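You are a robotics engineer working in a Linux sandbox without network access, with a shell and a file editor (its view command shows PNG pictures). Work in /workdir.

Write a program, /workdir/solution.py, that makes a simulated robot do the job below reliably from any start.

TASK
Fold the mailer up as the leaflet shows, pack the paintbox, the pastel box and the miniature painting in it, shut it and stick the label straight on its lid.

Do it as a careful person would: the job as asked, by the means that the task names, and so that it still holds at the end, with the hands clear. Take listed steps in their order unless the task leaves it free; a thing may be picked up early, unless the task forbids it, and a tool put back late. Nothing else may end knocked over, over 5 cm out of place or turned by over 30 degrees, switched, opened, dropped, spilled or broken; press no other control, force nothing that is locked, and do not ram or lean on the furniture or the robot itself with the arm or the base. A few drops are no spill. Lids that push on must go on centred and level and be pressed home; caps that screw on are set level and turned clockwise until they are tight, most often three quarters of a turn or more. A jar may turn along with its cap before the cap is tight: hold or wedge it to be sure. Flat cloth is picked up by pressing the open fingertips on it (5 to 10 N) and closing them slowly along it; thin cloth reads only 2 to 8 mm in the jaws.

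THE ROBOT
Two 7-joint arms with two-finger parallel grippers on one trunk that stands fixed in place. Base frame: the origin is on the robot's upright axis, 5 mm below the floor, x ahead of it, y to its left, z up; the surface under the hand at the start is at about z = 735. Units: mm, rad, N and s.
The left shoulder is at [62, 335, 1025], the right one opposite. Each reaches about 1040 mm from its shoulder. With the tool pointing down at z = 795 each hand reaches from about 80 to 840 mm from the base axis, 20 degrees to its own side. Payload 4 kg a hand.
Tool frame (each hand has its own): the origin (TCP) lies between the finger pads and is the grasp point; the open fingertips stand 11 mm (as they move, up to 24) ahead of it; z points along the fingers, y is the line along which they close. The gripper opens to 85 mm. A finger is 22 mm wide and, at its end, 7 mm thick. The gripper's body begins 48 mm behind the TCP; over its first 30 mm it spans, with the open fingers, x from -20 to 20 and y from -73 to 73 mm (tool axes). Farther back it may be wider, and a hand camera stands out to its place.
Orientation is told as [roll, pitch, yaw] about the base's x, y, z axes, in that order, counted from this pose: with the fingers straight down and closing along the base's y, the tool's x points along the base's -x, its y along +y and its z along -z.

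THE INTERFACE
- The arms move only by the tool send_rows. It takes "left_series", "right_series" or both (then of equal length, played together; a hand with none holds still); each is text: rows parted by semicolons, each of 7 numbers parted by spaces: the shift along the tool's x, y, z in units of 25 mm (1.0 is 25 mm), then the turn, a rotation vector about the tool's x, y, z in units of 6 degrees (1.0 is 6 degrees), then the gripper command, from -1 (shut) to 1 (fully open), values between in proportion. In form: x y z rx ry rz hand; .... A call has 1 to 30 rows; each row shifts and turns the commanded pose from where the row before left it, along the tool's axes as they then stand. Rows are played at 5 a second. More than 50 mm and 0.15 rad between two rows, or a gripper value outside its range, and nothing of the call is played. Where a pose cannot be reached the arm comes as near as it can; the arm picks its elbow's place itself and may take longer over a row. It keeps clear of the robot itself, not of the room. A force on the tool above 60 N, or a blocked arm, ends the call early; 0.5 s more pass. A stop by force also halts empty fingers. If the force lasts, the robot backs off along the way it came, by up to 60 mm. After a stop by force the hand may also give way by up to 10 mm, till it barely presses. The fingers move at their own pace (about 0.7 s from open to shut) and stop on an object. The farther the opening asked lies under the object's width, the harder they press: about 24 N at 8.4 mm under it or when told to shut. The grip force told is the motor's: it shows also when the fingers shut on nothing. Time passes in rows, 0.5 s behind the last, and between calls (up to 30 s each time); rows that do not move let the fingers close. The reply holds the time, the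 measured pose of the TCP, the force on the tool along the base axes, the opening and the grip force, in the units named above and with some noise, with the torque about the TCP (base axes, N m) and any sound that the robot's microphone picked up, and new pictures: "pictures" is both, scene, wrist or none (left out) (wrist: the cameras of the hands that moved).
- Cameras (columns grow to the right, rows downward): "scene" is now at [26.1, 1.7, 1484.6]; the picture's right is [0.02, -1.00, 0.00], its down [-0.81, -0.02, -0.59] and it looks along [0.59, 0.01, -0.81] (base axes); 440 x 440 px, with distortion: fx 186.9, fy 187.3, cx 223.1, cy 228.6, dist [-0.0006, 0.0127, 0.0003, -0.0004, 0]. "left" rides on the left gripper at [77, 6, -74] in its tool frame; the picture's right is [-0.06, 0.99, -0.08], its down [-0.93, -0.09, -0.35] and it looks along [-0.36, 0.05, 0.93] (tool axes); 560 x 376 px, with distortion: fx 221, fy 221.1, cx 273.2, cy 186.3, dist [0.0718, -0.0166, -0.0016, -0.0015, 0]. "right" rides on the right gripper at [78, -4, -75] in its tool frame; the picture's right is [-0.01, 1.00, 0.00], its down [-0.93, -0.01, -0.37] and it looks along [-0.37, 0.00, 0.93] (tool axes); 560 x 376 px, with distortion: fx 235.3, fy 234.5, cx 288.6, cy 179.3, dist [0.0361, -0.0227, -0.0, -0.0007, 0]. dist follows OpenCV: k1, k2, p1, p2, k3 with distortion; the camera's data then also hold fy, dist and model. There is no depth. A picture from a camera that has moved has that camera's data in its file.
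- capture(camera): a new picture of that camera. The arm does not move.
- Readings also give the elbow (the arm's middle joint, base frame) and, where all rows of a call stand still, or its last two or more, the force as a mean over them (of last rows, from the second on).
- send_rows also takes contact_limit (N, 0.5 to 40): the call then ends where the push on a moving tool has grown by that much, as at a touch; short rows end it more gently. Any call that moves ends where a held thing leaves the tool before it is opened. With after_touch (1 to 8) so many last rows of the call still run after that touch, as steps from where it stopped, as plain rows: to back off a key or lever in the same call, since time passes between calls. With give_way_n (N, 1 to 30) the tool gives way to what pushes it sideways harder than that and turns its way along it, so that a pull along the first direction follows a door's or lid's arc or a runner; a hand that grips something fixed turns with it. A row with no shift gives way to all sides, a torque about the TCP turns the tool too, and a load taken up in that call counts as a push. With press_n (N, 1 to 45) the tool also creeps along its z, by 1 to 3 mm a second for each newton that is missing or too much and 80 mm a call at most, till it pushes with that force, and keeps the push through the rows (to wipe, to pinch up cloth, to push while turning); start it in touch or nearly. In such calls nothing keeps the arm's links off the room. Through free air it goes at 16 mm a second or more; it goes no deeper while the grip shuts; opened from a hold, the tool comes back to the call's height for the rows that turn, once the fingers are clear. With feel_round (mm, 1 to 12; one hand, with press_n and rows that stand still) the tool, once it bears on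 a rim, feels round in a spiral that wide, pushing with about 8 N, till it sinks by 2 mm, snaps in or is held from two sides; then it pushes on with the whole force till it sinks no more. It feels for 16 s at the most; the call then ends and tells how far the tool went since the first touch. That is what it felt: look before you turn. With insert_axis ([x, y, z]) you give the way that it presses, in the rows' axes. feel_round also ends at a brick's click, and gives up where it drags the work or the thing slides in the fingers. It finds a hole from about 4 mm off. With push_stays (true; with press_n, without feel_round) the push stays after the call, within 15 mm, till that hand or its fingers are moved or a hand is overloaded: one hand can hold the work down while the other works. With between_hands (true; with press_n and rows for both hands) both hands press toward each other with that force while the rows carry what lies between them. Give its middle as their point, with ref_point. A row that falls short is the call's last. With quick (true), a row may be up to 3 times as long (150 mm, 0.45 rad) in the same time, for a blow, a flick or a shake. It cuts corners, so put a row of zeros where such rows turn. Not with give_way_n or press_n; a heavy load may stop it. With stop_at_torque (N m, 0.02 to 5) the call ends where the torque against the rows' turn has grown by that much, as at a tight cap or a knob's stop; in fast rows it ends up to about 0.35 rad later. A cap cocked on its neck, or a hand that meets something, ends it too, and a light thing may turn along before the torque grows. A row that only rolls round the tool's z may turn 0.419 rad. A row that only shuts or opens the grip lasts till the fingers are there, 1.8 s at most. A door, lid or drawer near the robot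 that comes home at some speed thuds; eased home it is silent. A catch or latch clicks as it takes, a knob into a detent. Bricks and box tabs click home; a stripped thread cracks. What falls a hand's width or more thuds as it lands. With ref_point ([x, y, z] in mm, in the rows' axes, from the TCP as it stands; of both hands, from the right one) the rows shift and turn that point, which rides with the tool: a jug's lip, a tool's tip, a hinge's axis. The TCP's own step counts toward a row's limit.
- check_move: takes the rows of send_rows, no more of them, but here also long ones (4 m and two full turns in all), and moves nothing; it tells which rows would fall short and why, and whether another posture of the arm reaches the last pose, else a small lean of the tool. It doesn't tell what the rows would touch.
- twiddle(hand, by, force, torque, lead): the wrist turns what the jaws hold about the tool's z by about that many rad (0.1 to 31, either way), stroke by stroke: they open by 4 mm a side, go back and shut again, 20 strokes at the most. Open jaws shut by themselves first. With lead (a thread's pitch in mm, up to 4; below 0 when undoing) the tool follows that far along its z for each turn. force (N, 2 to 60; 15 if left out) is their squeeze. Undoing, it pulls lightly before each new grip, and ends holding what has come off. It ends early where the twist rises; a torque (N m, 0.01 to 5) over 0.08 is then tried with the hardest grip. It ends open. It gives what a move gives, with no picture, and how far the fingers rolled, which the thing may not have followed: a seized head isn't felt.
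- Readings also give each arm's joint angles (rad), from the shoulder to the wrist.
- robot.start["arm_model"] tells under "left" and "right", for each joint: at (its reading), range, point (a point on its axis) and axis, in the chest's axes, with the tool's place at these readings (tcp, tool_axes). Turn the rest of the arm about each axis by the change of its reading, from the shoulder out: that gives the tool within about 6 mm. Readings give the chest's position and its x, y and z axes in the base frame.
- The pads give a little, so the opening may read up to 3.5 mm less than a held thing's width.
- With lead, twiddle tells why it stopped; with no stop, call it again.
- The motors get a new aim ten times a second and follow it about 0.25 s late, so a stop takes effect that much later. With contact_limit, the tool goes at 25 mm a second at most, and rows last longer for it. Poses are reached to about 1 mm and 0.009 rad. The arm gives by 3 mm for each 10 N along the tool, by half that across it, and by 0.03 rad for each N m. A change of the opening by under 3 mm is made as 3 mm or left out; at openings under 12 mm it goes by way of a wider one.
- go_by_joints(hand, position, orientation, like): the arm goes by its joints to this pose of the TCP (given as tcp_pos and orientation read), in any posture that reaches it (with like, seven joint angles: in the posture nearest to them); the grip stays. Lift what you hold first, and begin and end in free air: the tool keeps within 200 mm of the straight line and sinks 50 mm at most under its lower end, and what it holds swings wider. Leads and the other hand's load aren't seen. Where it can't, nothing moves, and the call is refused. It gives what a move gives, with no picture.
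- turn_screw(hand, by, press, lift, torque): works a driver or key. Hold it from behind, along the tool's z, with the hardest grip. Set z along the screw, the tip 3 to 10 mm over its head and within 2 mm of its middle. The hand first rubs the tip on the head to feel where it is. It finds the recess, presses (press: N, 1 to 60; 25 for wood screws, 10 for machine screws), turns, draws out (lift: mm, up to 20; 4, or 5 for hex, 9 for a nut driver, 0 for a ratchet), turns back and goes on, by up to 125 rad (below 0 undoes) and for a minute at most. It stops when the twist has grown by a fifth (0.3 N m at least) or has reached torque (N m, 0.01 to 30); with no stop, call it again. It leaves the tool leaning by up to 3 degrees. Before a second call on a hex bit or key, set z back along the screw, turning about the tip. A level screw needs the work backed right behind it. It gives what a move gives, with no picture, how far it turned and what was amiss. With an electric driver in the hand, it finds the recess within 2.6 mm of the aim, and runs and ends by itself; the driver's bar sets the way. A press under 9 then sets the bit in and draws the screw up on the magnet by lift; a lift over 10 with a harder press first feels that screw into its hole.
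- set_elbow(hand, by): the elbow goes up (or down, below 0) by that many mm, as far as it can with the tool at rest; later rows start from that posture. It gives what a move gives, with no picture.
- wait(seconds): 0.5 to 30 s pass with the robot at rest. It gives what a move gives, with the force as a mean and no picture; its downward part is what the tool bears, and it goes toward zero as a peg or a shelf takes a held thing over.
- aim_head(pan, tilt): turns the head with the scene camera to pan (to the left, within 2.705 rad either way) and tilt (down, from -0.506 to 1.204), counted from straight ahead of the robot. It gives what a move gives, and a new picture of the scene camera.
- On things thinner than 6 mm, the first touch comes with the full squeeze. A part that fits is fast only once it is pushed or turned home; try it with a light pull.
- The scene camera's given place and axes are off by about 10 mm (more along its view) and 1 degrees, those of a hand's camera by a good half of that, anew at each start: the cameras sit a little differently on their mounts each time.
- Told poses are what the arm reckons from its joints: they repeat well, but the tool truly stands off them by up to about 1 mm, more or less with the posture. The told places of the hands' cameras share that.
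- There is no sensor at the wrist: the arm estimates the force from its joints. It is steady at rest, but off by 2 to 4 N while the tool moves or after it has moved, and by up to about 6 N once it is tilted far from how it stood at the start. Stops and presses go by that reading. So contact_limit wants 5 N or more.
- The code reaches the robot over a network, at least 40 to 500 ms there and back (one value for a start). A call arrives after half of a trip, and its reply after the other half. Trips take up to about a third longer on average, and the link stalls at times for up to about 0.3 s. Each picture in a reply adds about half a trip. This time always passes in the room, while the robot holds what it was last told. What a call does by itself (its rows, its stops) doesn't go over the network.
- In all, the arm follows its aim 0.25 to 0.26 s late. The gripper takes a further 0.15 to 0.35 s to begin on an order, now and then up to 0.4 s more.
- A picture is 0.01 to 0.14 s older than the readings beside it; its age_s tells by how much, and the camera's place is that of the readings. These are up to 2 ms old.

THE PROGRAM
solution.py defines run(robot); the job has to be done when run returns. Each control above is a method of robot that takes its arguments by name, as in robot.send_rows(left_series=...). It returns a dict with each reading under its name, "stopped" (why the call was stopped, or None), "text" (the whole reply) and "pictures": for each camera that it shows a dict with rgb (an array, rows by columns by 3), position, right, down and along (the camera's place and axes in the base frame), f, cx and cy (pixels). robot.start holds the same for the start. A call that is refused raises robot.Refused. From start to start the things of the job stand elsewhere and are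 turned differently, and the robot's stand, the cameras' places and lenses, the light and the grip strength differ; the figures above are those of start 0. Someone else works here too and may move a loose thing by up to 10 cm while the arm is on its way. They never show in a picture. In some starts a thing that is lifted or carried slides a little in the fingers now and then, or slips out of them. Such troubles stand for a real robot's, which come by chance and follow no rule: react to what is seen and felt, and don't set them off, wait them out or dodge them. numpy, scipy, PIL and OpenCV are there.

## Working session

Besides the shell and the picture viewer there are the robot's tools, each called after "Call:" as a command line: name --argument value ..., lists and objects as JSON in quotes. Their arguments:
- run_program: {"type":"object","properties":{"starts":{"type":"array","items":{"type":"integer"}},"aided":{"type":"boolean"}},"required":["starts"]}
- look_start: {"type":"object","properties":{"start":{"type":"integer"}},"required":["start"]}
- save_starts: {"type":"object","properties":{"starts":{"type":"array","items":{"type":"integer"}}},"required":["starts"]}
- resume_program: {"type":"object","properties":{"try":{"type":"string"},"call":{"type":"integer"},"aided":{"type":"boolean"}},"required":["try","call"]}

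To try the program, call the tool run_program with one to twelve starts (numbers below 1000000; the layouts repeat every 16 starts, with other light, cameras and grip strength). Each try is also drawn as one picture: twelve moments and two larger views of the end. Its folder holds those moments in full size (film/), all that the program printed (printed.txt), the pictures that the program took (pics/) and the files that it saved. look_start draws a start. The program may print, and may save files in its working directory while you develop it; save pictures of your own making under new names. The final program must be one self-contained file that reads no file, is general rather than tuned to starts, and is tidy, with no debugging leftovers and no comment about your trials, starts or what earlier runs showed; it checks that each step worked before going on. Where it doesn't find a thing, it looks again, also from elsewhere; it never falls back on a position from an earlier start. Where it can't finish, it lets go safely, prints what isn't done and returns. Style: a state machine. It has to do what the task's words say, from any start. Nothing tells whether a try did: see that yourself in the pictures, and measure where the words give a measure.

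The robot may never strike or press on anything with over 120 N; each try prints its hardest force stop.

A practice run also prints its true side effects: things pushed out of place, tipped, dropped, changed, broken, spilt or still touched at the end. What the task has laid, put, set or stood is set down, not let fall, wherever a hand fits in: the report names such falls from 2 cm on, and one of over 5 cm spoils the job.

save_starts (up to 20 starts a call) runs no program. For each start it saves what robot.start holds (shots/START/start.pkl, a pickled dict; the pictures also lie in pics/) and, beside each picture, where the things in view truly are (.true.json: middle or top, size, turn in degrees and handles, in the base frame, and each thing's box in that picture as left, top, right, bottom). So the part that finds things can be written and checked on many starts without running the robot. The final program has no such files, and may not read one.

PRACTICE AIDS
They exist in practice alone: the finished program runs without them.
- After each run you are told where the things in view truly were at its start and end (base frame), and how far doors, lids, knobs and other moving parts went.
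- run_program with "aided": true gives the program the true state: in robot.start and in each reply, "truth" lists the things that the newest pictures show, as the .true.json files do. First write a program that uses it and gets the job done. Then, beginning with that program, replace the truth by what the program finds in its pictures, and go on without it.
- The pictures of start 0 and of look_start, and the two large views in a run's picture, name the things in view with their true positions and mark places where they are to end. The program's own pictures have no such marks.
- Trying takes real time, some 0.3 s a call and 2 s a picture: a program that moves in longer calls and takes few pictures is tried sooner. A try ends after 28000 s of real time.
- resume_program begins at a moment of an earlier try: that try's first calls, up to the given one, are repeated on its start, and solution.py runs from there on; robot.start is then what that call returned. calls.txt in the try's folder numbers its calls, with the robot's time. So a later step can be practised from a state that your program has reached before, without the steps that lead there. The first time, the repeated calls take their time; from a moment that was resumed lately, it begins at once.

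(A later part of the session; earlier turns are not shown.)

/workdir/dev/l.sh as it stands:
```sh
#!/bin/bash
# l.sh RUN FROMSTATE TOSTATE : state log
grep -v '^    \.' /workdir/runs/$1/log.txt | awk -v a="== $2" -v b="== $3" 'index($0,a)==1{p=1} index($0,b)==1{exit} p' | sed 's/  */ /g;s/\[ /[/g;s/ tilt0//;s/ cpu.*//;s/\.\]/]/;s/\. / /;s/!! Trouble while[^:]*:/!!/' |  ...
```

```bash
cd /workdir && sed -n 1,420p dev/src/j_job.py
```

```text
# ---------------------------------------------------------------- the job

class State(Enum):
    SURVEY = "finding the mailer, the table and the label"
    CALIBRATE = "measuring the cameras against the blank"
    PLAN = "choosing where to work"
    MAKE_ROOM = "moving the goods out of the blank's way"
    ALIGN_BLANK = "sliding the blank into reach"
    RAISE_FRONT = "raising the front wall"
    RAISE_BACK = "raising the back wall"
    CREASE_BACK = "creasing the back wall"
    CREASE_FRONT = "creasing the front wall"
    ALIGN_RIGHT = "sliding the mailer to the right hand"
    RIGHT_EARS = "folding the right ears in"
    SQUARE_WALLS = "setting the front and back walls upright"
    RIGHT_SIDE = "rolling and locking the right side"
    ALIGN_LEFT = "sliding the mailer to the left hand"
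    LEFT_EARS = "folding the left ears in"
    LEFT_SIDE = "rolling and locking the left side"
    ALIGN_TRAY = "sliding the mailer to where it is shut"
    PACK_PAINTING = "packing the miniature painting"
    PACK_PASTELS = "packing the pastel box"
    PACK_PAINTBOX = "packing the paintbox"
    FIRST_WING = "creasing the lid's first wing"
    SECOND_WING = "creasing the lid's second wing"
    CREASE_TUCK = "creasing the tuck flap"
    SHUT = "shutting the lid"
    PEEL = "peeling the label off"
    LAY = "laying the label on the lid"
    TACK = "tacking the label down and letting go of it"
    SMOOTH = "pressing the label down"
    FINISH = "taking the hands away"


ATTEMPTS = 6
USUAL_TABLE_HEIGHT = 730


def require(condition, complaint):
    if not condition:
        raise Trouble(complaint)


class Job:
    """The state machine. Each state checks its own result, and is taken up again after a trouble."""

    def __init__(self, robot):
        self.rig = Rig(robot)
        self.hands = self.rig.hands
        self.mounts = {camera: np.zeros(7) for camera in ("scene", *NAMES.values())}
        self.mailer = self.table = self.label = self.places = self.stage = self.label_grip = None
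        self.items, self.holds, self.carried = {}, {}, {}
        self.locked_creases, self.stack_height = set(), CARD

    def run(self):
        states, failures = list(State), 0
        while states and failures < ATTEMPTS:
            try:
                if failures and self.places:
                    self.take_stock(failures)
                self.step(states[0])
                states, failures = states[1:], 0
            except Trouble as trouble:
                print(f"Trouble while {states[0].value}: {trouble}")
                failures += 1
                self.for_both_hands(self.let_go)
        if states:
            self.for_both_hands(self.give_up)
            print("Not done: " + "; ".join(state.value for state in states))
        else:
            print("The mailer is packed, shut and labelled.")

    def step(self, state):
        action, *arguments = {
            State.SURVEY: [self.survey],
            State.CALIBRATE: [self.calibrate],
            State.PLAN: [self.plan],
            State.MAKE_ROOM: [self.make_room],
            State.ALIGN_BLANK: [self.align, WALLS],
            State.RAISE_FRONT: [self.raise_front],
            State.RAISE_BACK: [self.raise_back],
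            State.CREASE_BACK: [self.crease_back],
            State.CREASE_FRONT: [self.crease_front],
            State.ALIGN_RIGHT: [self.align, RIGHT_SIDE],
            State.RIGHT_EARS: [self.fold_ears, RIGHT],
            State.SQUARE_WALLS: [self.square_walls],
            State.RIGHT_SIDE: [self.lock_side, RIGHT],
            State.ALIGN_LEFT: [self.align, LEFT_SIDE],
            State.LEFT_EARS: [self.fold_ears, LEFT],
            State.LEFT_SIDE: [self.lock_side, LEFT],
            State.ALIGN_TRAY: [self.align, CLOSING],
            State.PACK_PAINTING: [self.pack, PAINTING],
            State.PACK_PASTELS: [self.pack, PASTELS],
            State.PACK_PAINTBOX: [self.pack, PAINTBOX],
            State.FIRST_WING: [self.crease_wing, -1],
            State.SECOND_WING: [self.crease_wing, 1],
            State.CREASE_TUCK: [self.crease_tuck],
            State.SHUT: [self.shut],
            State.PEEL: [self.peel],
            State.LAY: [self.lay],
            State.TACK: [self.tack],
            State.SMOOTH: [self.smooth],
            State.FINISH: [self.finish],
        }[state]
        action(*arguments)

    def take_stock(self, failures):
        """After a trouble, begin afresh: take the free arms aside, look at the mailer, and slide it back if it has strayed."""
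        for side, hand in self.hands.items():
            if not len(hand.load):
                self.stand_aside(side)
        self.inspect(self.free_side())
        has_handle = self.locked_creases or self.mailer.angle((OUTER, RIGHT)) < 12
        is_packing = self.carried or self.stack_height > CARD
        tolerance = 1.5 if failures == 1 else 0.5
        if self.stage is not None and has_handle and not is_packing and self.straying() > tolerance:
            self.align(self.stage, tolerance)

    @staticmethod
    def for_both_hands(action):
        for side in SIDES:
            try:
                action(side)
            except Trouble as trouble:
                print(f"Trouble while letting go: {trouble}")

    def let_go(self, side):
        """Take a hand off its work, and note where a thing has fallen that it no longer carries."""
        hand = self.hands[side]
        if hand.is_empty:
            hand.load = NO_LOAD
            if side in self.carried:
                name, item, grip = self.carried.pop(side)
                self.items[name] = item.moved((hand.pose.p - grip.p) * (1, 1, 0))
        self.withdraw(side)

    def give_up(self, side):
        hand = self.hands[side]
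        if side in self.carried:
            self.put_aside(side, self.floor_in_use())
        elif len(hand.load):
            way_in, peeling, carrying, _ = self.label_paths(*self.label_grip)
            hand.move([hand.aim.raised(carrying[0].p[2] - hand.aim.p[2]), carrying[0], *peeling[::-1], *way_in[::-1]], stride=15)
            hand.load = NO_LOAD
        if self.label:
            self.stand_aside(side)

    # ---- getting about

    def fixtures(self):
        return self.table.fixtures() + self.label.feeder()

    def blocks(self):
        return [self.table.top(), *self.fixtures(), *self.mailer.blocks(), *(item.block() for item in self.items.values())]

    def nearer_side(self, point):
        return min(SIDES, key=lambda side: length(point - self.hands[side].arm.shoulder))

    def free_side(self):
        """The side of the hand that can best be spared to look at the mailer."""
        return min(SIDES, key=lambda side: (len(self.hands[side].load), self.holds.get(side) == "gripping",
                                            length(self.mailer.frame.o - self.hands[side].arm.shoulder)))

    def reach(self, side, path):
        """Bring a hand to the start of a path; the other one makes way, unless it is at work."""
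        self.withdraw(side)
        other = self.hands[-side]
        if -side not in self.holds and not len(other.load) and Surroundings([], *other.balls()).gaps(*swept_balls(path)).min() < 90:
            self.stand_aside(-side)
        self.hands[side].reach(path, self.blocks())

    def approach(self, side, path):
        """Bring a hand to the start of a path in the mailer's frame."""
        self.reach(side, self.mailer.frame.path(path))

    def follow(self, side, path, **pace):
        self.holds.setdefault(side, "working")
        self.hands[side].move(self.mailer.frame.path(path), **pace)

    def withdraw(self, side):
        """Take a hand off whatever it works on, back along its fingers."""
        hand, hold = self.hands[side], self.holds.pop(side, None)
        if hold:
            hand.relax()
            if hold == "gripping":
                hand.grip(hand.pose.g + 18)
            hand.move([hand.aim.backed(70)], stride=20)

    def stand_aside(self, side):
        """Take an arm out of the way; if it is hemmed in, it first draws further back and up."""
        self.withdraw(side)
        hand = self.hands[side]
        try:
            hand.stand_aside(self.blocks())
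        except Trouble:
            hand.move([hand.aim.backed(50).raised(50)], stride=10)
            hand.stand_aside(self.blocks())

    def pin(self, side, pose, force):
        """Hold the mailer down with a fingertip."""
        hand, down = self.hands[side], self.mailer.frame.pose(pose)
        if self.holds.get(side) != "pinning" or length(hand.pose.p - down.p) > 12:
            self.approach(side, [pose.raised(60), pose, pose.raised(-force / 2)])
            self.follow(side, [pose.raised(6)])
            self.follow(side, [pose], stride=4)
            hand.move([down.moved(hand.lead(-force * Z))], stride=4, settle=2)
            self.holds[side] = "pinning"
        require(hand.push()[2] < -0.6 * force, "the fingertip does not bear on the mailer")

    def hold(self, side, pose, force, onward=()):
        """Hold the mailer by a locked side wall."""
        hand, path = self.hands[side], self.mailer.frame.path([pose, pose.raised(-force / 2), *onward])
        is_there = self.holds.get(side) == "gripping" and length(hand.pose.p - path[0].p) < 12
        if not is_there or hand.arm.ease(hand.joints[None], path[1:], Surroundings(hand.body))[0] < 0.2:
            self.approach(side, [pose.opened(36).backed(80), pose, pose.raised(-force / 2), *onward])
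            self.holds[side] = "gripping"
            self.follow(side, [pose.opened(36).backed(3)], stride=12, settle=1)
            hand.grip(0)
        require(4 < hand.pose.g < 16, "the fingers are not round the side wall")
        hand.press(force)

    # ---- looking

    def view(self, camera):
        picture = self.rig.picture(camera)
        centres, radii = zip(*(hand.balls() for hand in self.hands.values()))
        return View(picture, self.mounts[camera], np.vstack(centres), np.concatenate(radii))

    def look(self, side, eye, target, heading=None):
        """Take a picture of a target with a hand's camera, from an eye point or as near to it as suits the arm."""
        def pose_for(angle):
            R = tool_axes(target - eye, turn(Z, angle) @ X) @ turn(Y, 16)
            return Pose(eye - R @ vec(78, 0, -75), R, hand.aim.g)

        self.withdraw(side)
        hand = self.hands[side]
        to_shoulder = (hand.arm.shoulder - eye) * (1, 1, 0)
        eye = eye + unit(to_shoulder) * (length(to_shoulder) - np.clip(length(to_shoulder), 380, 520)) * 0.7
        heading = Frame(hand.aim.p, hand.aim.R).yaw if heading is None else side * heading
        self.reach(side, hand.easiest([[pose_for(heading - side * away)] for away in (0, 25, -25, 60, 110)], self.blocks()))
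        self.rig.wait(0.5)
        return self.view(hand.name)

    def mailer_views(self, side):
        upright = level_frame(*self.mailer.frame.o, np.clip(wrapped(self.mailer.frame.yaw + 90), -45, 45) - 90)
        target = self.mailer.frame.point((0, 45, 40))
        return [self.look(side, upright.point(eye), target) for eye in ((side * 230, -10, 300), (side * 150, -110, 360))]

    def inspect(self, side, *other_folds):
        """Look at the mailer with a hand, and find where it lies and how its loose creases stand: as expected, or otherwise."""
        creases = [name for name in self.mailer.angles if name not in self.locked_creases]
        for _ in range(3):
            views = self.mailer_views(side)
            guesses = [self.mailer, *map(self.mailer.bent, other_folds)]
            found = max((track_mailer(views, guess, creases) for guess in guesses), key=partial(evidence, views, 1.3))
            if agreement(views, found) > 0.5:
                self.mailer = found
                return views
            for away in SIDES:
                self.stand_aside(away)
            self.mailer = find_mailer(self.view("scene"), self.mailer, range(-45, 46, 3))
        raise Trouble("the mailer does not look as it should")

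    def expect(self, folds):
        self.mailer = self.mailer.bent(folds)

    def search_item(self, name, view, middle, half_size, grain):
        plan = Plan(view, middle + Z * ITEM_HEIGHT, half_size, grain)
        hidden = mailer_cover(plan, view.eye, self.mailer)
        hidden |= plan.cover(cast(block.corners(), view.eye, plan.corner[2]) for block in self.table.leaflet[1:])
        return likely_items(name, plan, plan.seen & (self.table.inside(plan.points) > 0) & ~grown(hidden, 1))

    def spot_item(self, name):
        """What looks like an item to the head camera, best first."""
        for side in SIDES:
            self.stand_aside(side)
        return self.search_item(name, self.view("scene"), self.table.frame.o, (460, 720), 4)

    def make_out_item(self, name, spot, height=240):
        """Look down on a spot with a hand, and return the item if it is in view."""
        side = self.nearer_side(spot)
        self.stand_aside(-side)
        view = self.look(side, spot + Z * height, spot)
        guesses = self.search_item(name, view, spot, (0.75 * height, 0.75 * height), 2.5)
        return next(filter(None, (fit_item(view, guess) for guess in guesses)), None)

    def sightings(self, name):
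        """Look for an item where it was, then where the head camera sees the like of it, then all over the table."""
        if name in self.items:
            yield self.make_out_item(name, self.items[name].frame.o)
        for guess in self.spot_item(name):
            self.items[name] = guess
            yield self.make_out_item(name, guess.frame.o)
        for y, x in product((400, 130, -130, -400), (-180, 20)):
            yield self.make_out_item(name, self.table.frame.point((x, y, 0)), 330)

    def measure_item(self, name):
        """Find an item, and measure it from right above."""
        for item in filter(None, self.sightings(name)):
            if name not in self.items or length(item.frame.o - self.items[name].frame.o) > 45:
                item = self.make_out_item(name, item.frame.o)
            if item:
                self.items[name] = item
                return item
        raise Missing(f"the {name} is nowhere on the table")

    # ---- getting ready

    def survey(self):
        room = [Block(level_frame(0, 0, 0, 0), (near, -1000, 0), (1500, 1000, top)) for near, top in ((150, 830), (680, 1020))]
        for hand in self.hands.values():
            hand.stand_aside(room)
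        self.rig.call("aim_head", pan=0, tilt=0.92)
        self.rig.wait(0.5)
        scene = self.view("scene")
        blank = find_mailer(scene, Mailer(level_frame(540, 0, USUAL_TABLE_HEIGHT, 0), {}), range(0, 360, 3))
        blank = fit_level([scene], blank, (30, 30, 4, 40), (9, 6, 4, 2.5))
        require(agreement([scene], blank) > 0.45, "no flat blank is to be seen")
        height_error = USUAL_TABLE_HEIGHT - blank.frame.o[2]
        self.mailer = blank.shifted(0, 0, 0, height_error)
        self.mounts["scene"][:3] += height_error * Z @ scene.told.R
        scene.mount(self.mounts["scene"])
        self.table = find_table(scene, self.mailer)
        self.label = find_label(scene, self.mailer, self.table)

    def calibrate(self):
        """Feel the table's height, and find from pictures of the blank how each camera really sits."""
        scene, views = self.view("scene"), {}
        target = self.mailer.frame.point((0, 70, 0))
        near = self.nearer_side(self.mailer.frame.o)
        for side in (-near, near):
            self.stand_aside(-side)
            views[NAMES[side]] = [self.look(side, target + vec(0, -side * aside, 330), target, heading)
                                  for aside, heading in ((70, -30), (-70, 60), (70, 150))]
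        hand, above = self.hands[near], tip_at(self.mailer.frame.o + Z * 35, tool_axes(-Z, near * Y), 0)
        hand.reach([above.raised(60), above.raised(-60)], self.blocks())
        self.holds[near] = "working"
        hand.move([above], settle=1)
        blank = self.mailer.shifted(0, 0, 0, hand.feel(-Z, 60).lowest - CARD - self.mailer.frame.o[2])
        self.withdraw(near)

        def shape(values):
            for (camera, pictures), error in zip(views.items(), values[3:].reshape(2, 7)):
                self.mounts[camera] = error
                for view in pictures:
                    view.mount(error)
            return blank.shifted(*values[:3])

        def scene_shape(error):
            scene.mount(self.mounts["scene"] + error)
            return self.mailer

        pictures = sum(views.values(), [])
        self.mailer = shape(fit_edges(pictures, shape, vec(30, 30, 5, *[5, 5, 10, 0.7, 0.7, 0.7, 0.3] * 2), (22, 12, 7, 4, 2.5, 2.5)))
        require(agreement(pictures, self.mailer) > 0.7, "the hand cameras do not agree on the blank")
        self.mounts["scene"] += fit_edges([scene], scene_shape, vec(3, 3, 6, 0.3, 0.3, 0.3, 0.4), (8, 5, 3, 2))
        scene.mount(self.mounts["scene"])
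        self.table = find_table(scene, self.mailer)
        self.label = fit_level([scene], find_label(scene, self.mailer, self.table), (8, 8, 4), (3, 2))

    def plan(self):
        for name in USUAL_HALF:
            self.items[name] = next(self.spot_item(name), None) or self.measure_item(name)
        places = []
        for stage in STAGES:
            near = (places[-1] if places else self.mailer).frame.o
            places.append(choose_place(stage, near, self.hands, self.table, self.fixtures()))
        self.places = places

    def floor_in_use(self):
        return needed_floor(self.mailer.frame, self.places, self.table, self.fixtures())

    def make_room(self):
        floor = self.floor_in_use()
        for side in list(self.carried):
            self.put_aside(side, floor)
        for name in USUAL_HALF:
            if clearance(floor, 0, [self.items[name].block()]).min() < 35:
                self.put_aside(self.pick(name, tool_axes(-Z, X)), floor)

    def straying(self):
        """How far the mailer lies from the place for this stage; under 1 it is there."""
        frame, goal = self.mailer.frame, self.places[self.stage].frame
        return max(length(goal.o - frame.o) / 9, abs(wrapped(goal.yaw - frame.yaw)) / 3)

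    def align(self, stage, tolerance=1):
        """Slide the mailer to the place for a stage, a stroke at a time."""
        self.stage, goal = stage, self.places[stage].frame
        slide = self.tow if self.locked_creases else self.drag_by_flaps if self.mailer.angles else self.drag_blank
        for _ in range(9):
            self.inspect(LEFT if self.locked_creases else self.free_side())
            if self.straying() < tolerance:
                return
            start = self.mailer.frame
            swing = abs(wrapped(goal.yaw - start.yaw))
            stroke = swing / np.ceil(swing / 62 + 1e-6) + 1
            way = sliding_way(start, goal, STAGES[stage], self.table, self.fixtures())
            way = list(takewhile(lambda frame: abs(wrapped(frame.yaw - start.yaw)) < stroke, way))
            slide(way)
            self.mailer = self.mailer._replace(frame=way[-1])
        raise Trouble("the mailer does not slide to where it is needed")

    def drag_blank(self, way):
        """Drag the flat blank by the two opposite spots that suit the arms best."""
        def paths_for(spots):
            return {hand: hand.easiest([[dragging(frame.point(spots[side]), frame.point(spots[-side]), hand.arm.shoulder,
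                                                  side * heading + wrapped(frame.yaw - middle_yaw)) for frame in way]
                                        for heading in (30, 90, -30)], self.fixtures()) for side, hand in self.hands.items()}

        middle_yaw = way[0].yaw + wrapped(way[-1].yaw - way[0].yaw) / 2
        across = unit(np.cross(way[0].o + way[-1].o, Z)) @ turn(Z, middle_yaw)
        pairs = sorted(zip(DRAGGING_SPOTS, np.roll(DRAGGING_SPOTS, 4, 0)), key=lambda pair: unit(pair[1] - pair[0]) @ across)
        self.drag(max((paths_for(dict(zip(SIDES, pair))) for pair in pairs[:2]),
                      key=lambda paths: min(hand.merit(path, self.fixtures()) for hand, path in paths.items())))

    def drag_by_flaps(self, way):
        self.drag({hand: [frame.pose(flap_dragging(side)) for frame in way] for side, hand in self.hands.items()})

    def drag(self, paths):
        """Take the mailer along under two fingertips."""
```

```bash
cd /workdir && sed -n 420,823p dev/src/j_job.py
```

```text
        """Take the mailer along under two fingertips."""
        for hand in sorted(paths, key=lambda hand: length(hand.pose.p - self.mailer.frame.o)):
            self.withdraw(hand.side)
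            hand.reach([paths[hand][0].raised(70), *paths[hand]], self.blocks(), other_stays=False)
        self.holds = dict.fromkeys(SIDES, "working")
        self.rig.play({hand: [path[0].raised(5)] for hand, path in paths.items()})
        pressed = {hand: hand.pressing(path, -18 * Z) for hand, path in paths.items()}
        self.rig.play({hand: path[:1] for hand, path in pressed.items()}, stride=4, settle=1)
        self.rig.play(pressed, stride=15, settle=2)
        self.rig.play({hand: [hand.pose.opened(0), hand.pose.opened(0).raised(8)] for hand in paths}, stride=6)
        for side in SIDES:
            self.withdraw(side)

    def tow(self, way):
        """Take the mailer along by its right wall."""
        hand, start = self.hands[RIGHT], way[0].inverse()
        self.stand_aside(LEFT)
        towing = [start.times(frame).pose(deep_hold(RIGHT)) for frame in way]
        self.hold(RIGHT, deep_hold(RIGHT), 0, [*towing, towing[-1].raised(-20)])
        hand.move([frame.times(start).pose(hand.aim) for frame in way], stride=15, settle=1)

    # ---- handling the goods

    def pick(self, name, R, onward=lambda side: []):
        """Take up an item with the tool's axes as given in its frame, or half a turn from that; returns the side."""
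        item = self.measure_item(name)
        side, width = self.nearer_side(item.frame.o), 2 * item.half[1]
        hand = self.hands[side]
        grips = [item.frame.pose(tip_at((0, 0, 6), turn(Z, yaw) @ R, width)).opened(min(width + 24, 85)) for yaw in (0, 180)]
        grips.sort(key=lambda grip: -grip.R[:, 0] @ hand.aim.R[:, 0])
        path = hand.easiest([[grip.raised(90), grip, grip.raised(105), *onward(side)] for grip in grips], self.fixtures())
        grip = path[1]
        hand.reach(path if hand.best_ease(path, []) > 0.2 else path[:2], self.blocks())
        self.holds[side] = "gripping"
        hand.move([grip.raised(22)], settle=2)
        require(agreement([self.view(hand.name)], item, tolerance=8) > 0.4, f"the {name} has moved")
        hand.move([grip], stride=5, contact_limit=10)
        require(hand.clasp(width + 9, width - 15), f"the fingers did not get hold of the {name}")
        del self.holds[side], self.items[name]
        hand.load = np.array([(*(item.frame.point((x, 0, 18)) - grip.p) @ grip.R, 30) for x in vec(-1, 0, 1) * (item.half[0] - 18)])
        self.carried[side] = name, item, hand.aim
        hand.move([hand.aim.raised(105)], stride=20)
        self.check_load(side)
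        return side

    def check_load(self, side):
        require(not self.hands[side].is_empty, f"the {self.carried[side][0]} slipped out of the fingers")

    def set_down(self, side, pose, spread):
        """Lower what a hand carries until it rests, at about a pose, and let go of it; returns how much higher it rests."""
        hand = self.hands[side]
        hand.move([pose.raised(9)], stride=20, settle=1)
        self.check_load(side)
        rest = hand.feel(-Z, 65)
        del self.carried[side]
        hand.load, self.holds[side] = NO_LOAD, "working"
        hand.move([rest])
        hand.grip(hand.pose.g + spread)
        return rest.p[2] - pose.p[2]

    def put_aside(self, side, floor):
        hand, (name, item, grip) = self.hands[side], self.carried[side]
        others = self.fixtures() + [other.block() for other in self.items.values()]
        parked = free_spot(item, floor, self.table, others, hand.arm.shoulder)
        pose = grip.moved(parked.frame.o - item.frame.o)
        hand.reach([pose.raised(90), pose], self.blocks())
        self.set_down(side, pose, 22)
        self.items[name] = parked
        self.withdraw(side)

    def pack(self, name):
        """Lay an item on the stack in the middle of the mailer, unless it has slipped into it already."""
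        def way_in(side):
            return self.mailer.frame.path(packing(side, name == PAINTBOX, self.stack_height))

        for side in list(self.holds):
            self.inspect(side)
        if name in self.items:
            try:
                self.pick(name, turn(Y, 0 if name == PAINTBOX else 12) @ tool_axes(-Z, X), way_in)
            except Missing:
                require(shows_in_mailer(name, self.inspect(self.free_side())[-1], self.mailer), f"the {name} is nowhere to be seen")
                del self.items[name]
                self.stack_height += ITEM_HEIGHT
        for side in list(self.carried):
            hand = self.hands[side]
            path = [pose.opened(hand.aim.g) for pose in way_in(side)]
            self.stand_aside(-side)
            hand.reach(path, self.blocks())
            hand.move(path[1:-1], stride=20)
            self.stack_height += self.set_down(side, path[-1], 8)
            hand.move([pose.opened(hand.aim.g) for pose in path[-2::-1]], stride=25)
            del self.holds[side]
        self.inspect(self.free_side())
        self.stack_height += ITEM_HEIGHT

    # ---- folding

    def lift_edge(self, side, walk, onward):
        """Feel for the card's face and edge, and work the fingertips under it; the posture also suits the onward path."""
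        hand, frame = self.hands[side], self.mailer.frame
        self.approach(side, [walk.hover, *walk.path, *onward])
        self.follow(side, [walk.on_card.raised(6)], settle=1)
        error = Z * (frame.local(hand.feel(-Z, 14).p) - walk.on_card.p)
        before_edge = walk.at_edge.moved(error - 7 * walk.inward)
        self.follow(side, [walk.on_card.raised(12), before_edge.raised(12), before_edge.raised(0.2)], stride=20, settle=1)
        with suppress(Missing):
            offset = (frame.local(hand.feel(frame.R @ walk.inward, 12).p) - walk.at_edge.p) @ walk.inward
            if abs(offset) < 2.5:
                error = error + walk.inward * offset
        self.follow(side, [before_edge.raised(3), before_edge], stride=4)
        for pose in walk.path:
            self.follow(side, [pose.moved(error)], stride=4, swing=0.06)

    def raise_front(self):
        side = self.places[WALLS].side
        hand = self.hands[-side]
        self.pin(-side, rocking_pin(-side, 6), 34)
        self.inspect(side)
        if self.mailer.angle(FRONT) < 18:
            raising = sweep(front_raising, 28, 66, 10)
            self.lift_edge(side, front_walk(side), raising)
            self.expect({FRONT: 28})
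            self.follow(-side, [rocking_pin(-side, rock).moved(self.mailer.frame.local(hand.aim.p) - rocking_pin(-side, 6).p)
                                for rock in (0, -9)], swing=0.07)
            self.follow(side, raising, stride=6, settle=1)
            clear = front_raising(30).moved(0, -25, -5)
            self.follow(side, [front_raising(45), front_raising(30), clear, clear.raised(45)], stride=12)
            del self.holds[side]
            self.inspect(side)
        require(self.mailer.angle(FRONT) > 18, "the front wall still lies flat")

    def raise_back(self):
        side = self.places[WALLS].side
        self.pin(-side, middle_pin(-side), 45)
        self.inspect(side)
        raising = sweep(partial(back_raising, side), 10, 100, 4)
        self.lift_edge(side, tuck_walk(side), raising)
        self.expect({BACK: 39, LID: 1})
        self.follow(side, raising, stride=20, settle=1)
        self.follow(side, sweep(partial(back_raising, side), 94, 40, 9), stride=40)
        self.inspect(side)
        require(self.mailer.angle(BACK) > 25, "the back wall still lies flat")

    def crease_back(self):
        """Fold the back wall so far over that it springs back to upright."""
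        side = self.places[WALLS].side
        self.pin(-side, flap_pin(-side), 45)
        self.inspect(side)
        raising = sweep(partial(back_raising, side), self.mailer.angle(BACK) - 10, 130, 8)
        pressing = [back_creasing(side, angle) for angle in (130, 138, 149)]
        self.approach(side, [raising[0].backed(70), *raising, *pressing])
        self.expect({BACK: 86, (EAR, RIGHT, BACK): -12, (EAR, LEFT, BACK): -12})
        self.follow(side, raising, stride=30, settle=1)
        self.follow(side, pressing[:2], stride=15)
        self.hands[side].bear(self.mailer.frame.pose(pressing[-1]), 30)
        self.follow(side, [back_creasing(side, 135), back_creasing(side, 128), *sweep(partial(back_raising, side), 128, 70, 10)], stride=30)
        self.inspect(side)
        require(self.mailer.angle(BACK) > 80, "the back wall springs back too far")

    def crease_front(self):
        side = self.places[WALLS].side
        self.pin(-side, flap_pin(-side), 45)
        folding = sweep(partial(front_creasing, side), max(30, self.mailer.angle(FRONT) - 12), 136)
        self.approach(side, [folding[0].moved(0, -15, 60), *folding])
        self.expect({FRONT: 86, (EAR, RIGHT, FRONT): -9, (EAR, LEFT, FRONT): -9})
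        self.follow(side, [folding[0].moved(0, -15, 0)])
        self.follow(side, folding, stride=12, settle=1)
        self.hands[side].bear(self.mailer.frame.pose(front_creasing(side, 149)), 30)
        self.follow(side, sweep(partial(front_creasing, side), 140, 70, 12), stride=20)
        self.inspect(side)
        require(self.mailer.angle(FRONT) > 80, "the front wall springs back too far")

    def steady_for(self, side):
        """Hold the mailer with the other hand for work on a side, and look at it."""
        if side == RIGHT:
            self.pin(LEFT, base_pin(LEFT), 35)
        else:
            self.hold(RIGHT, deep_hold(RIGHT), 28)
        self.inspect(side)

    def overfold(self, side, crease, pose_at, utmost):
        """Push a small flap far round with the fingertips and keep it there, so that it springs back to about square."""
        folding = overfolding(pose_at, self.mailer.angle(crease), utmost)
        self.approach(side, folding)
        self.expect({crease: 90})
        self.follow(side, folding, stride=10, settle=1)
        self.rig.wait(10)
        self.follow(side, [*sweep(pose_at, utmost, 72, 15), pose_at(72).moved(side * 65, 0, 20)], stride=20)
        del self.holds[side]
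        self.inspect(side)

    def fold_ears(self, side):
        self.steady_for(side)
        for wall in (BACK, FRONT):
            if self.mailer.angle((EAR, side, wall)) < 72:
                self.overfold(side, (EAR, side, wall), partial(ear_folding, side, wall, self.mailer.angle(wall)), 156)
            require(self.mailer.angle((EAR, side, wall)) >= 72, "an ear still stands out")

    def square_walls(self):
        self.steady_for(RIGHT)
        for wall, utmost in ((BACK, 96), (FRONT, 93)):
            if self.mailer.angle(wall) < 85:
                pushing = overfolding(partial(wall_squaring, RIGHT, wall), self.mailer.angle(wall), utmost, 4)
                self.approach(RIGHT, pushing)
                self.expect({wall: 85})
                self.follow(RIGHT, pushing, stride=8, settle=15)
                self.follow(RIGHT, pushing[:0:-1], stride=3)
                self.withdraw(RIGHT)
        self.inspect(RIGHT)
        require(min(self.mailer.angle(BACK), self.mailer.angle(FRONT)) > 76, "a wall leans far out")

    def roll_side(self, side):
        """Raise a side flap, roll it over the ears and press its tabs into their slots."""
        self.steady_for(side)
        hand = self.hands[side]
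        raised, rolled = self.mailer.angle((OUTER, side)), self.mailer.angle((TOP, side)) + self.mailer.angle((INNER, side))
        raising = sweep(partial(flap_raising, side), max(8, raised - 8), 90) if rolled < 45 else []
        rolling = sweep(partial(flap_rolling, side), 0 if raising else 80, 166)
        work = [*raising, *rolling, deep_hold(side), deep_hold(side).raised(-30)]
        if raised < 12:
            self.lift_edge(side, flap_walk(side), work)
        else:
            self.approach(side, [work[0].moved(side * 80, 0, 0), *work])
        self.expect({(OUTER, side): 50, (TOP, side): 40, (INNER, side): 60})
        self.follow(side, raising or rolling[:1], stride=14, settle=1)
        self.follow(side, rolling, stride=8, settle=2)
        straddling = partial(wall_straddling, side, 20)
        self.follow(side, [straddling(39, 36)], stride=3, settle=2)
        self.follow(side, [straddling(19, 36)], stride=5, settle=1)
        self.holds[side] = "gripping"
        self.follow(side, [straddling(*step).opened(0) for step in ((19, 36), (19, 36), (20, 20))], stride=5, settle=2)
        for _ in range(2):
            self.follow(side, [straddling(21, hand.pose.g).opened(0)], stride=3, settle=3)
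        require(4 < hand.pose.g < 26, "the side wall is not doubled between the fingers")
        home = self.mailer.frame.pose(deep_hold(side)).opened(0)
        for force in range(20, 60, 7):
            if hand.push()[2] > (-48 if self.rig.clicks < 2 else -30):
                hand.move([home.moved(hand.lead(-force * Z))], stride=2, settle=2)
        hand.press(25)

    def lock_side(self, side):
        if self.rig.clicks < 2:
            self.roll_side(side)
        require(self.rig.clicks >= 2, "the tabs did not click home")
        self.rig.clicks = 0
        self.expect({**locked(side), FRONT: 88, BACK: 88})
        self.locked_creases.update(locked(side))

    # ---- shutting

    def crease_wing(self, which):
        side = which * self.places[CLOSING].side
        self.hold(-side, light_hold(-side), 8)
        self.inspect(side)
        self.overfold(side, (WING, side), partial(wing_folding, side, self.mailer.angles), 164)
        require(self.mailer.angle((WING, side)) > 86, "the wing still stands out")

    def bend_by_tuck(self, side, crease, utmost, rest):
        """Take the tuck flap by its side, keep a crease bent for a while, and ease it back nearly to where it will rest."""
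        self.inspect(side)
        hand, pose_at = self.hands[side], partial(tuck_gripping, side, self.mailer.angles, crease)
        bending, easing = sweep(pose_at, self.mailer.angle(crease), utmost), sweep(pose_at, utmost, 0.8 * rest + 0.2 * utmost)
        self.approach(side, [bending[0].opened(50).backed(110), *bending])
        self.expect({crease: rest})
        self.holds[side] = "gripping"
        self.follow(side, [bending[0].opened(50)], settle=1)
        hand.grip(0)
        self.follow(side, bending, settle=1)
        self.rig.wait(8)
        self.follow(side, easing)
        hand.grip(30)
        self.follow(side, [easing[-1].opened(30).backed(90)])
        del self.holds[side]
        self.inspect(side)

    def crease_tuck(self):
        side = self.places[CLOSING].side
        self.hold(-side, light_hold(-side), 8)
        self.bend_by_tuck(side, TUCK, 90, 52)
        require(self.mailer.angle(TUCK) > 40, "the tuck flap still stands up")

    def lid_angle(self):
        return self.mailer.angle(BACK) + self.mailer.angle(LID) - 91

    def is_shut(self, views):
        return self.lid_angle() > 80 and agreement(views, self.mailer) > 0.68

    def shut(self):
        """Bring the lid down with its tuck flap held in, until the flap is behind the front wall, and press it home."""
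        side = self.places[CLOSING].side
        hand = self.hands[side]
        if 20 < self.lid_angle() < 62:
            self.pin(-side, rim_pin(-side), 32)
            self.bend_by_tuck(side, LID, -32, 8)
            self.bend_by_tuck(side, TUCK, 90, 52)
        else:
            self.stand_aside(-side)
            self.inspect(side)
        tucking, lowering, pressing = lid_shutting(side, self.lid_angle(), self.mailer.angle(TUCK))
        way = tucking + lowering + pressing
        self.approach(side, [over_lid(side, way[0]), *way])
        self.expect({BACK: 90, LID: 90, TUCK: 90})
        self.follow(side, [way[0].raised(25)], settle=1)
        if tucking:
            self.follow(side, tucking, stride=6, settle=1)
            self.follow(side, lowering[:1], stride=3, settle=2)
            self.follow(side, lowering, settle=1)
        self.follow(side, pressing, stride=3, swing=0.05, settle=1)
        hand.move([hand.aim.moved(hand.lead(-15 * Z))], stride=2, settle=2)
        self.rig.wait(10)
        hand.move([hand.aim.raised(40)], stride=5)
        require(self.is_shut(self.inspect(side, AJAR)), "the lid is not down")
        self.locked_creases.update([TUCK, (WING, RIGHT), (WING, LEFT)])

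    # ---- labelling

    def measure_label(self):
        for _ in range(3):
            side = self.nearer_side(self.label.frame.o)
            self.stand_aside(-side)
            views = [self.look(side, self.label.frame.point((x, -60, 220)), self.label.frame.o) for x in (-80, 80)]
            found = fit_level(views, self.label, (8, 8, 4, 2), (14, 7, 4, 2.5))
            if agreement(views, found) > 0.5:
                self.label = found
                return
            self.stand_aside(side)
            self.label = find_label(self.view("scene"), self.mailer, self.table)
        raise Trouble("the label is not on its feeder")

    def label_paths(self, side, skew):
        """The way to the label's corner, the peeling, the carrying and the lowering over the lid."""
        pinch, laying = label_pinching(side, skew), self.mailer.frame.path(label_laying(side, skew))
        peeling = sweep(lambda angle: pinch.swung(-16 * Y, turn(X, -angle)), 0, 30)
        peeling = self.label.frame.path([*peeling, peeling[-1].raised(60)])
        carrying = [pose.raised(self.table.frame.o[2] + 190 - pose.p[2]) for pose in (peeling[-1], laying[0])]
        return self.label.frame.path([pinch.opened(20).backed(50), pinch.opened(20)]), peeling, carrying, laying

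    def peel(self):
        def merit(grip):
            side, skew = grip
            path = sum(self.label_paths(side, skew), [])
            to_mailer = clearance(*swept_balls(path[:2]), self.mailer.blocks()).min()
            to_feeder = clearance(*swept_balls([path[-1].backed(40)]), self.label.feeder()[:1]).min()
            return min(self.hands[side].merit(path, self.table.fixtures()), to_mailer / 30, to_feeder / 30) + 0.2 * (side == RIGHT)

        self.measure_label()
        self.label_grip = side, _ = max(product(SIDES, (45, 60, 68, 75)), key=merit)
        hand, paths = self.hands[side], self.label_paths(*self.label_grip)
        self.stand_aside(-side)
        hand.reach(sum(paths, []), self.blocks())
        self.holds[side] = "gripping"
        hand.move(paths[0], stride=10, settle=1)
        hand.grip(0)
        hand.move(paths[1], stride=2, swing=0.05)
        require(not hand.is_empty, "the fingers did not get hold of the label")
        del self.holds[side]
        hand.load = np.array([(0, 0, 60, 60)])

    def lay(self):
        """Carry the label over, and lower it until its far edge lies on the lid."""
        hand, (*_, carrying, laying) = self.hands[self.label_grip[0]], self.label_paths(*self.label_grip)
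        hand.move([hand.aim.raised(carrying[0].p[2] - hand.aim.p[2])], stride=25)
        hand.reach([carrying[1], *laying], self.blocks())
        hand.move(laying[:1], stride=15)
        hand.move(laying[:2], stride=3, swing=0.04, settle=2)
        require(not hand.is_empty, "the label has slipped out of the fingers")

    def tack(self):
        side = self.label_grip[0]
        hand, tacking = self.hands[side], label_dabbing(-side, -side * 30, 33)
        self.approach(-side, [tacking.moved(-side * 40, 0, 75), tacking])
        self.dab(-side, tacking)
        if len(hand.load):
            hand.load = NO_LOAD
            leaving = self.mailer.frame.path(label_laying(*self.label_grip)[2:])
            hand.grip(leaving[0].g)
            hand.move(leaving, stride=3)
        self.stand_aside(side)

    def dab(self, side, pose):
        hand = self.hands[side]
        self.follow(side, [pose.raised(20)])
        self.follow(side, [pose], stride=6)
        hand.move([hand.aim.moved(hand.lead(-9 * Z))], stride=3, settle=2)

    def smooth(self):
        side = -self.label_grip[0]
        dabs = [label_dabbing(side, side * x, y) for y, x in product((32, 0, -32), (33, 0, -33))]
        self.approach(side, [pose.raised(24) for pose in dabs])
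        for pose in dabs:
            self.dab(side, pose)
            self.follow(side, [pose.raised(20)])
        views = self.inspect(side)
        require(self.is_shut(views), "the lid has come up")
        require(max(printed_share(view, self.mailer.frame.point(LABEL_PLACE)) for view in views) > 0.06, "the label is not on the lid")

    def finish(self):
        for side in SIDES:
            self.stand_aside(side)


def run(robot):
    Job(robot).run()
```

```bash
cd /workdir && time python3 dev/titems.py hand | tail -30; time python3 dev/titems.py scene | tail -30
```

```text
060_start64 94 paintbox also [-13.2   0.    0. ] [94.7 49. ] 0.75
060_start70 725 left pastel box NONE 0.48
060_start71 107 pastel box also [  72.4 -206.     0. ] [71.7 44.8] 0.48
065_start81 701 left paintbox NONE 0.5
066_start102 112 paintbox also [27.3 -0.3  0. ] [109.2  48.1] 0.58
066_start102 821 paintbox also [11.1 -0.2  0. ] [94.5 48.9] 0.76
066_start102 821 paintbox also [-12.   -0.2   0. ] [94.1 48.9] 0.76
066_start88 666 left paintbox NONE 0.12
067_start105 92 miniature painting also [26.9 -0.8  0. ] [73.2 54.4] 0.55
067_start113 86 left paintbox NONE 0.44
075_start122 55 miniature painting also [15.6 11.   0. ] [76.4 50.5] 0.52
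075_start125 60 miniature painting also [28.5 -1.1  0. ] [72.4 46.9] 0.51
075_start125 715 paintbox also [10.8 -0.9  0. ] [92.3 49.4] 0.76
075_start127 66 pastel box also [ 10.7 163.2   0. ] [58.7 46.7] 0.77
075_start127 66 pastel box also [-138.9 -148.3    0. ] [72.5 44. ] 0.62
075_start127 610 left miniature painting NONE 1.0
075_start127 627 left miniature painting NONE 1.0
075_start127 670 pastel box also [-114.8 -156.6    0. ] [73.9 44.3] 0.63
075_start127 704 paintbox also [12.3  2.2  0. ] [92.6 48.4] 0.73
075_start127 704 paintbox also [12.3  2.2  0. ] [92.6 48.4] 0.72
082_start131 62 left paintbox NONE 0.48
082_start135 693 left pastel box NONE 1.0
082_start141 60 miniature painting also [28.1 -0.6  0. ] [71.7 47.3] 0.51
082_start141 106 paintbox also [11.2  0.3  0. ] [91.9 49. ] 0.75
354 [0.5 0.6 0.3 0.9 0.7 1.8 1.9 0.7 2.3 2.1]
235 [ 6.1  3.9  4.   4.   2.  21.8 13.1 88.3  8.   3. ]
real	4m48.105s
user	4m44.809s
sys	0m0.973s

real	2m44.443s
user	2m41.385s
sys	0m2.446s
```

```bash
cd /workdir && dev/l.sh 082_start142 CREASE_TUCK PEEL; cat dev/lib.py
```

```text
== CREASE_TUCK #777 t1737
 I a0.76 #784 [513 61] -73.5  BW=88(89) FW=90(90) LLW=92 RLW=93(93) min[-1 -9 12] y91 t0 pas[0 -7 27] y90 t0 pai[-3 -13 42] y180 t0
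 refused go_by_joints it found no way there; nothing moved
 refused go_by_joints it found no way there; nothing moved
 I a0.80 #804 [513 62] -73.4  BW=91(89) FW=90(90) L=-3(-0) LLW=91 RLW=95(92) TF=53(52) min[0 -8 12] y90 t0 pas[1 -7 27] y89 t0 pai[-2 -13 42] y179 t0
== SHUT #804 t1805
 I a0.81 #816 [514 62] -73.2  BW=89 FW=90(90) LLW=91(93) RLW=95(92) TF=52(52) min[-1 -9 12] y90 t0 pas[1 -7 27] y89 t0 pai[-2 -14 42] y179 t0
 I a0.51 #837 [508 62] -73.1  BW=91(91) FW=90(89) L=90(91) LLW=91(93) RLW=95 TF=90(88) min[-2 -7 12] y90 t0 pas[0 -5 27] y89 t0 pai[-3 -11 42] y179 t0
!! the lid is not down
 I a0.87 #845 [508 62] -73.1  BW=91(91) FW=90(89) L=89(91) LLW=91(93) RLW=95 TF=90(88) min[-2 -7 12] y90 t0 pas[-1 -5 27] y89 t0 pai[-4 -12 42] y179 t0
== SHUT #845 t1924
 I a0.88 #852 [508 62] -73.2  BW=91(91) FW=90(89) L=91(91) LLW=78(93) RLW=95 TF=90(88) min[-2 -7 12] y90 t0 pas[-1 -5 27] y89 t0 pai[-4 -12 42] y179 t0
 I a0.57 #867 [508 62] -73.1  BW=91(91) FW=90(89) L=90(91) LLW=78(93) RLW=95 TF=90(88) min[-2 -7 12] y90 t0 pas[-1 -5 27] y89 t0 pai[-4 -12 42] y179 t0
!! the lid is not down
 I a0.88 #875 [508 62] -73.1  BW=91(91) FW=90(89) L=93(91) LLW=78(93) RLW=95 TF=90(88) min[-2 -7 12] y90 t0 pas[-1 -5 27] y89 t0 pai[-4 -12 42] y179 t0
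== SHUT #875 t2007
 I a0.88 #882 [508 62] -73.1  BW=91(91) FW=90(89) L=95(91) LLW=78(93) RLW=95 TF=90(88) min[-2 -7 12] y90 t0 pas[-1 -5 27] y89 t0 pai[-4 -11 42] y179 t0
 I a0.87 #897 [508 62] -73.0  BW=91(91) FW=90(89) L=93(91) LLW=78(93) RLW=95 TF=90(88) min[-2 -7 12] y90 t0 pas[0 -6 27] y89 t0 pai[-3 -11 42] y179 t0
# dev helper: loads the modules into one namespace
import glob,json,pickle,sys,time,numpy as np,cv2
for _f in sorted(glob.glob('/workdir/dev/src/[a-y]_*.py')): exec(compile(open(_f).read(),_f,'exec'))
np.set_printoptions(precision=1,suppress=True,linewidth=200,legacy="1.25")
class _S:
    class Refused(Exception): pass
    def __init__(s,n): s.start=pickle.load(open(f'/workdir/shots/{n}/start.pkl','rb'))
def shot(n):
    rig=Rig(_S(n)); c,r=(np.concatenate(p) for p in zip(*(h.balls() for h in rig.hands.values())))
    T={t['name']:t for k in ('left','right','scene') for t in json.load(open(f'/workdir/shots/{n}/pics/000_{k}.true.json'))['things']}
    return rig,{k:View(p,np.zeros(7),c,r) for k,p in rig.robot.start['pictures'].items()},T
def canvas(v,s=1): return cv2.resize(v.rgb[:,:,::-1].astype(np.uint8),None,fx=s,fy=s,interpolation=cv2.INTER_CUBIC)
def dots(im,v,P,col,s=1,r=0):
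    for u in (v.project(P)+.5)*s-.5:
        if u[0]>=0: cv2.circle(im,(int(round(u[0])),int(round(u[1]))),r,col,-1)
def wire(im,v,b,col,s=1):
    C=np.array(list(product(*zip(b.low,b.high))),float)
    for i in range(8):
        for k in (1,2,4):
            if not i&k: dots(im,v,b.frame.point(np.linspace(C[i],C[i|k],40)),col,s)
def sheet(ims,cols,out='/tmp/m.png'):
    H=max(i.shape[0] for i in ims);W=max(i.shape[1] for i in ims); g=np.zeros((-(-len(ims)//cols)*H,cols*W,3),np.uint8)
    for k,i in enumerate(ims): g[k//cols*H:k//cols*H+i.shape[0],k%cols*W:k%cols*W+i.shape[1]]=i
    cv2.imwrite(out,g)
def shots(run):
    """[(view, record)] of a run"""
    d=glob.glob(f'/workdir/runs/{run}*')[0]; recs=[eval(l,{**globals(),'array':np.array,'inf':np.inf}) for l in open(d+'/shots.txt')]
    files=sorted(glob.glob(d+'/pics/*.png'),key=lambda f:int(f.split('/')[-1].split('_')[0])); files=[f for f in files if '/000_' not in f]; out=[]
    for r in recs[::-1]:
        while r['camera'] not in files[-1].split('/')[-1]: files.pop()
        f=files.pop(); p=json.load(open(f[:-4]+'.json')); p['rgb']=cv2.imread(f)[:,:,::-1]
        class R: start=r['readings']
        rig=Rig(R); r['file']=f; r['rig']=rig
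        out.append((View(p,np.r_[r["job"]["mounts"][r["camera"]],0][:7],*(np.concatenate(q) for q in zip(*(h.balls() for h in rig.hands.values())))),r))
    return out[::-1]
def _short(n): return ''.join(w[0] for w in n.split()[1:]).upper()
def mine(k):
    if isinstance(k, str): return _short('m ' + k)
    return NAMES[k[1]][0].upper() + (k[2][0].upper() + 'E' if k[0] == EAR else 'LW' if k[0] == WING else _short('m ' + k[0]))
def inspections(run):
    """[(n, views, guess job, true mailer)]; angles not in view are taken from the nearest earlier/later record"""
    S=shots(run); ns={int(l.split('#')[1].split()[0]) for l in open(glob.glob(f'/workdir/runs/{run}*')[0]+'/log.txt') if l.startswith('   I a')}; out=[]
    for i,(v,r) in enumerate(S):
        if r['n'] in ns:
            k=i
            while S[k-1][1]['n'] not in ns and S[k-1][1]['camera']==r['camera'] and i-k<NV-1: k-=1
            g=r['job']['mailer']; T={}
            for _,q in S[k:i+1]: T.update(q['truth'])
            T.setdefault('mailer',dict(centre=g.frame.o,yaw=g.frame.yaw))
            A={_short(n):t['now'] for n,t in T.items() if 'now' in t}
            out.append((r['n'],[a for a,_ in S[k:i+1]],r['job'],Mailer(level_frame(*T['mailer']['centre'][:2],g.frame.o[2],T['mailer']['yaw']),{c:A[mine(c)] for c in PANELS if mine(c) in A})))
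    return out
NV=2
def overlay(v,m,s=2,pad=25):
    im=canvas(v,s); e=Edges(v,m,2.5); P=m.marks(v.eye)[0]; dots(im,v,P[e.sought],(0,0,255),s,1); dots(im,v,P[e.found[abs(e.misses(m))<1.3]],(0,200,0),s,1)
    U=v.project(P); a=np.maximum(U.min(0)-pad,0).astype(int)*s; b=(U.max(0)+pad).astype(int)*s
    return im[a[1]:b[1],a[0]:b[0]]
def job_at(run,n):
    """a Job in the state of a capture or state start (no robot)"""
    d=glob.glob(f'/workdir/runs/{run}*')[0]
    r=[eval(l,{**globals(),'array':np.array,'inf':np.inf}) for f in ('/data.txt','/shots.txt') for l in open(d+f) if l.startswith("{'n': %d,"%n)][0]
    class R: start=r['readings']
    j=Job(R); j.__dict__.update(r['job'])
    for k,(aim,load) in r['aims'].items(): j.hands[k].aim,j.hands[k].load=aim,np.array(load).reshape(-1,4)
    return j
def why(j,side,path):
    h=j.hands[side]; a=h.around(j.blocks()); rows=filled_in(path)
    P,e=h.arm.options(rows,h.joints,a)
    print('n',len(P),'ease %.2f'%e.max(initial=-9),'noarm %.2f'%h.arm.ease(P,rows,Surroundings(a.blocks)).max(),'bare %.2f'%h.arm.ease(P,rows,Surroundings(h.body)).max(),'gap0',a.gaps(*swept_balls(path[:1])).min().round(),'now',a.gaps(*h.balls()).min().round(),
      'routes',[Router(h.arm,h.tool_balls(),a,h.joints,P[k]).search() is not None for k in np.argsort(-e)[:3]])
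    return P,e
```

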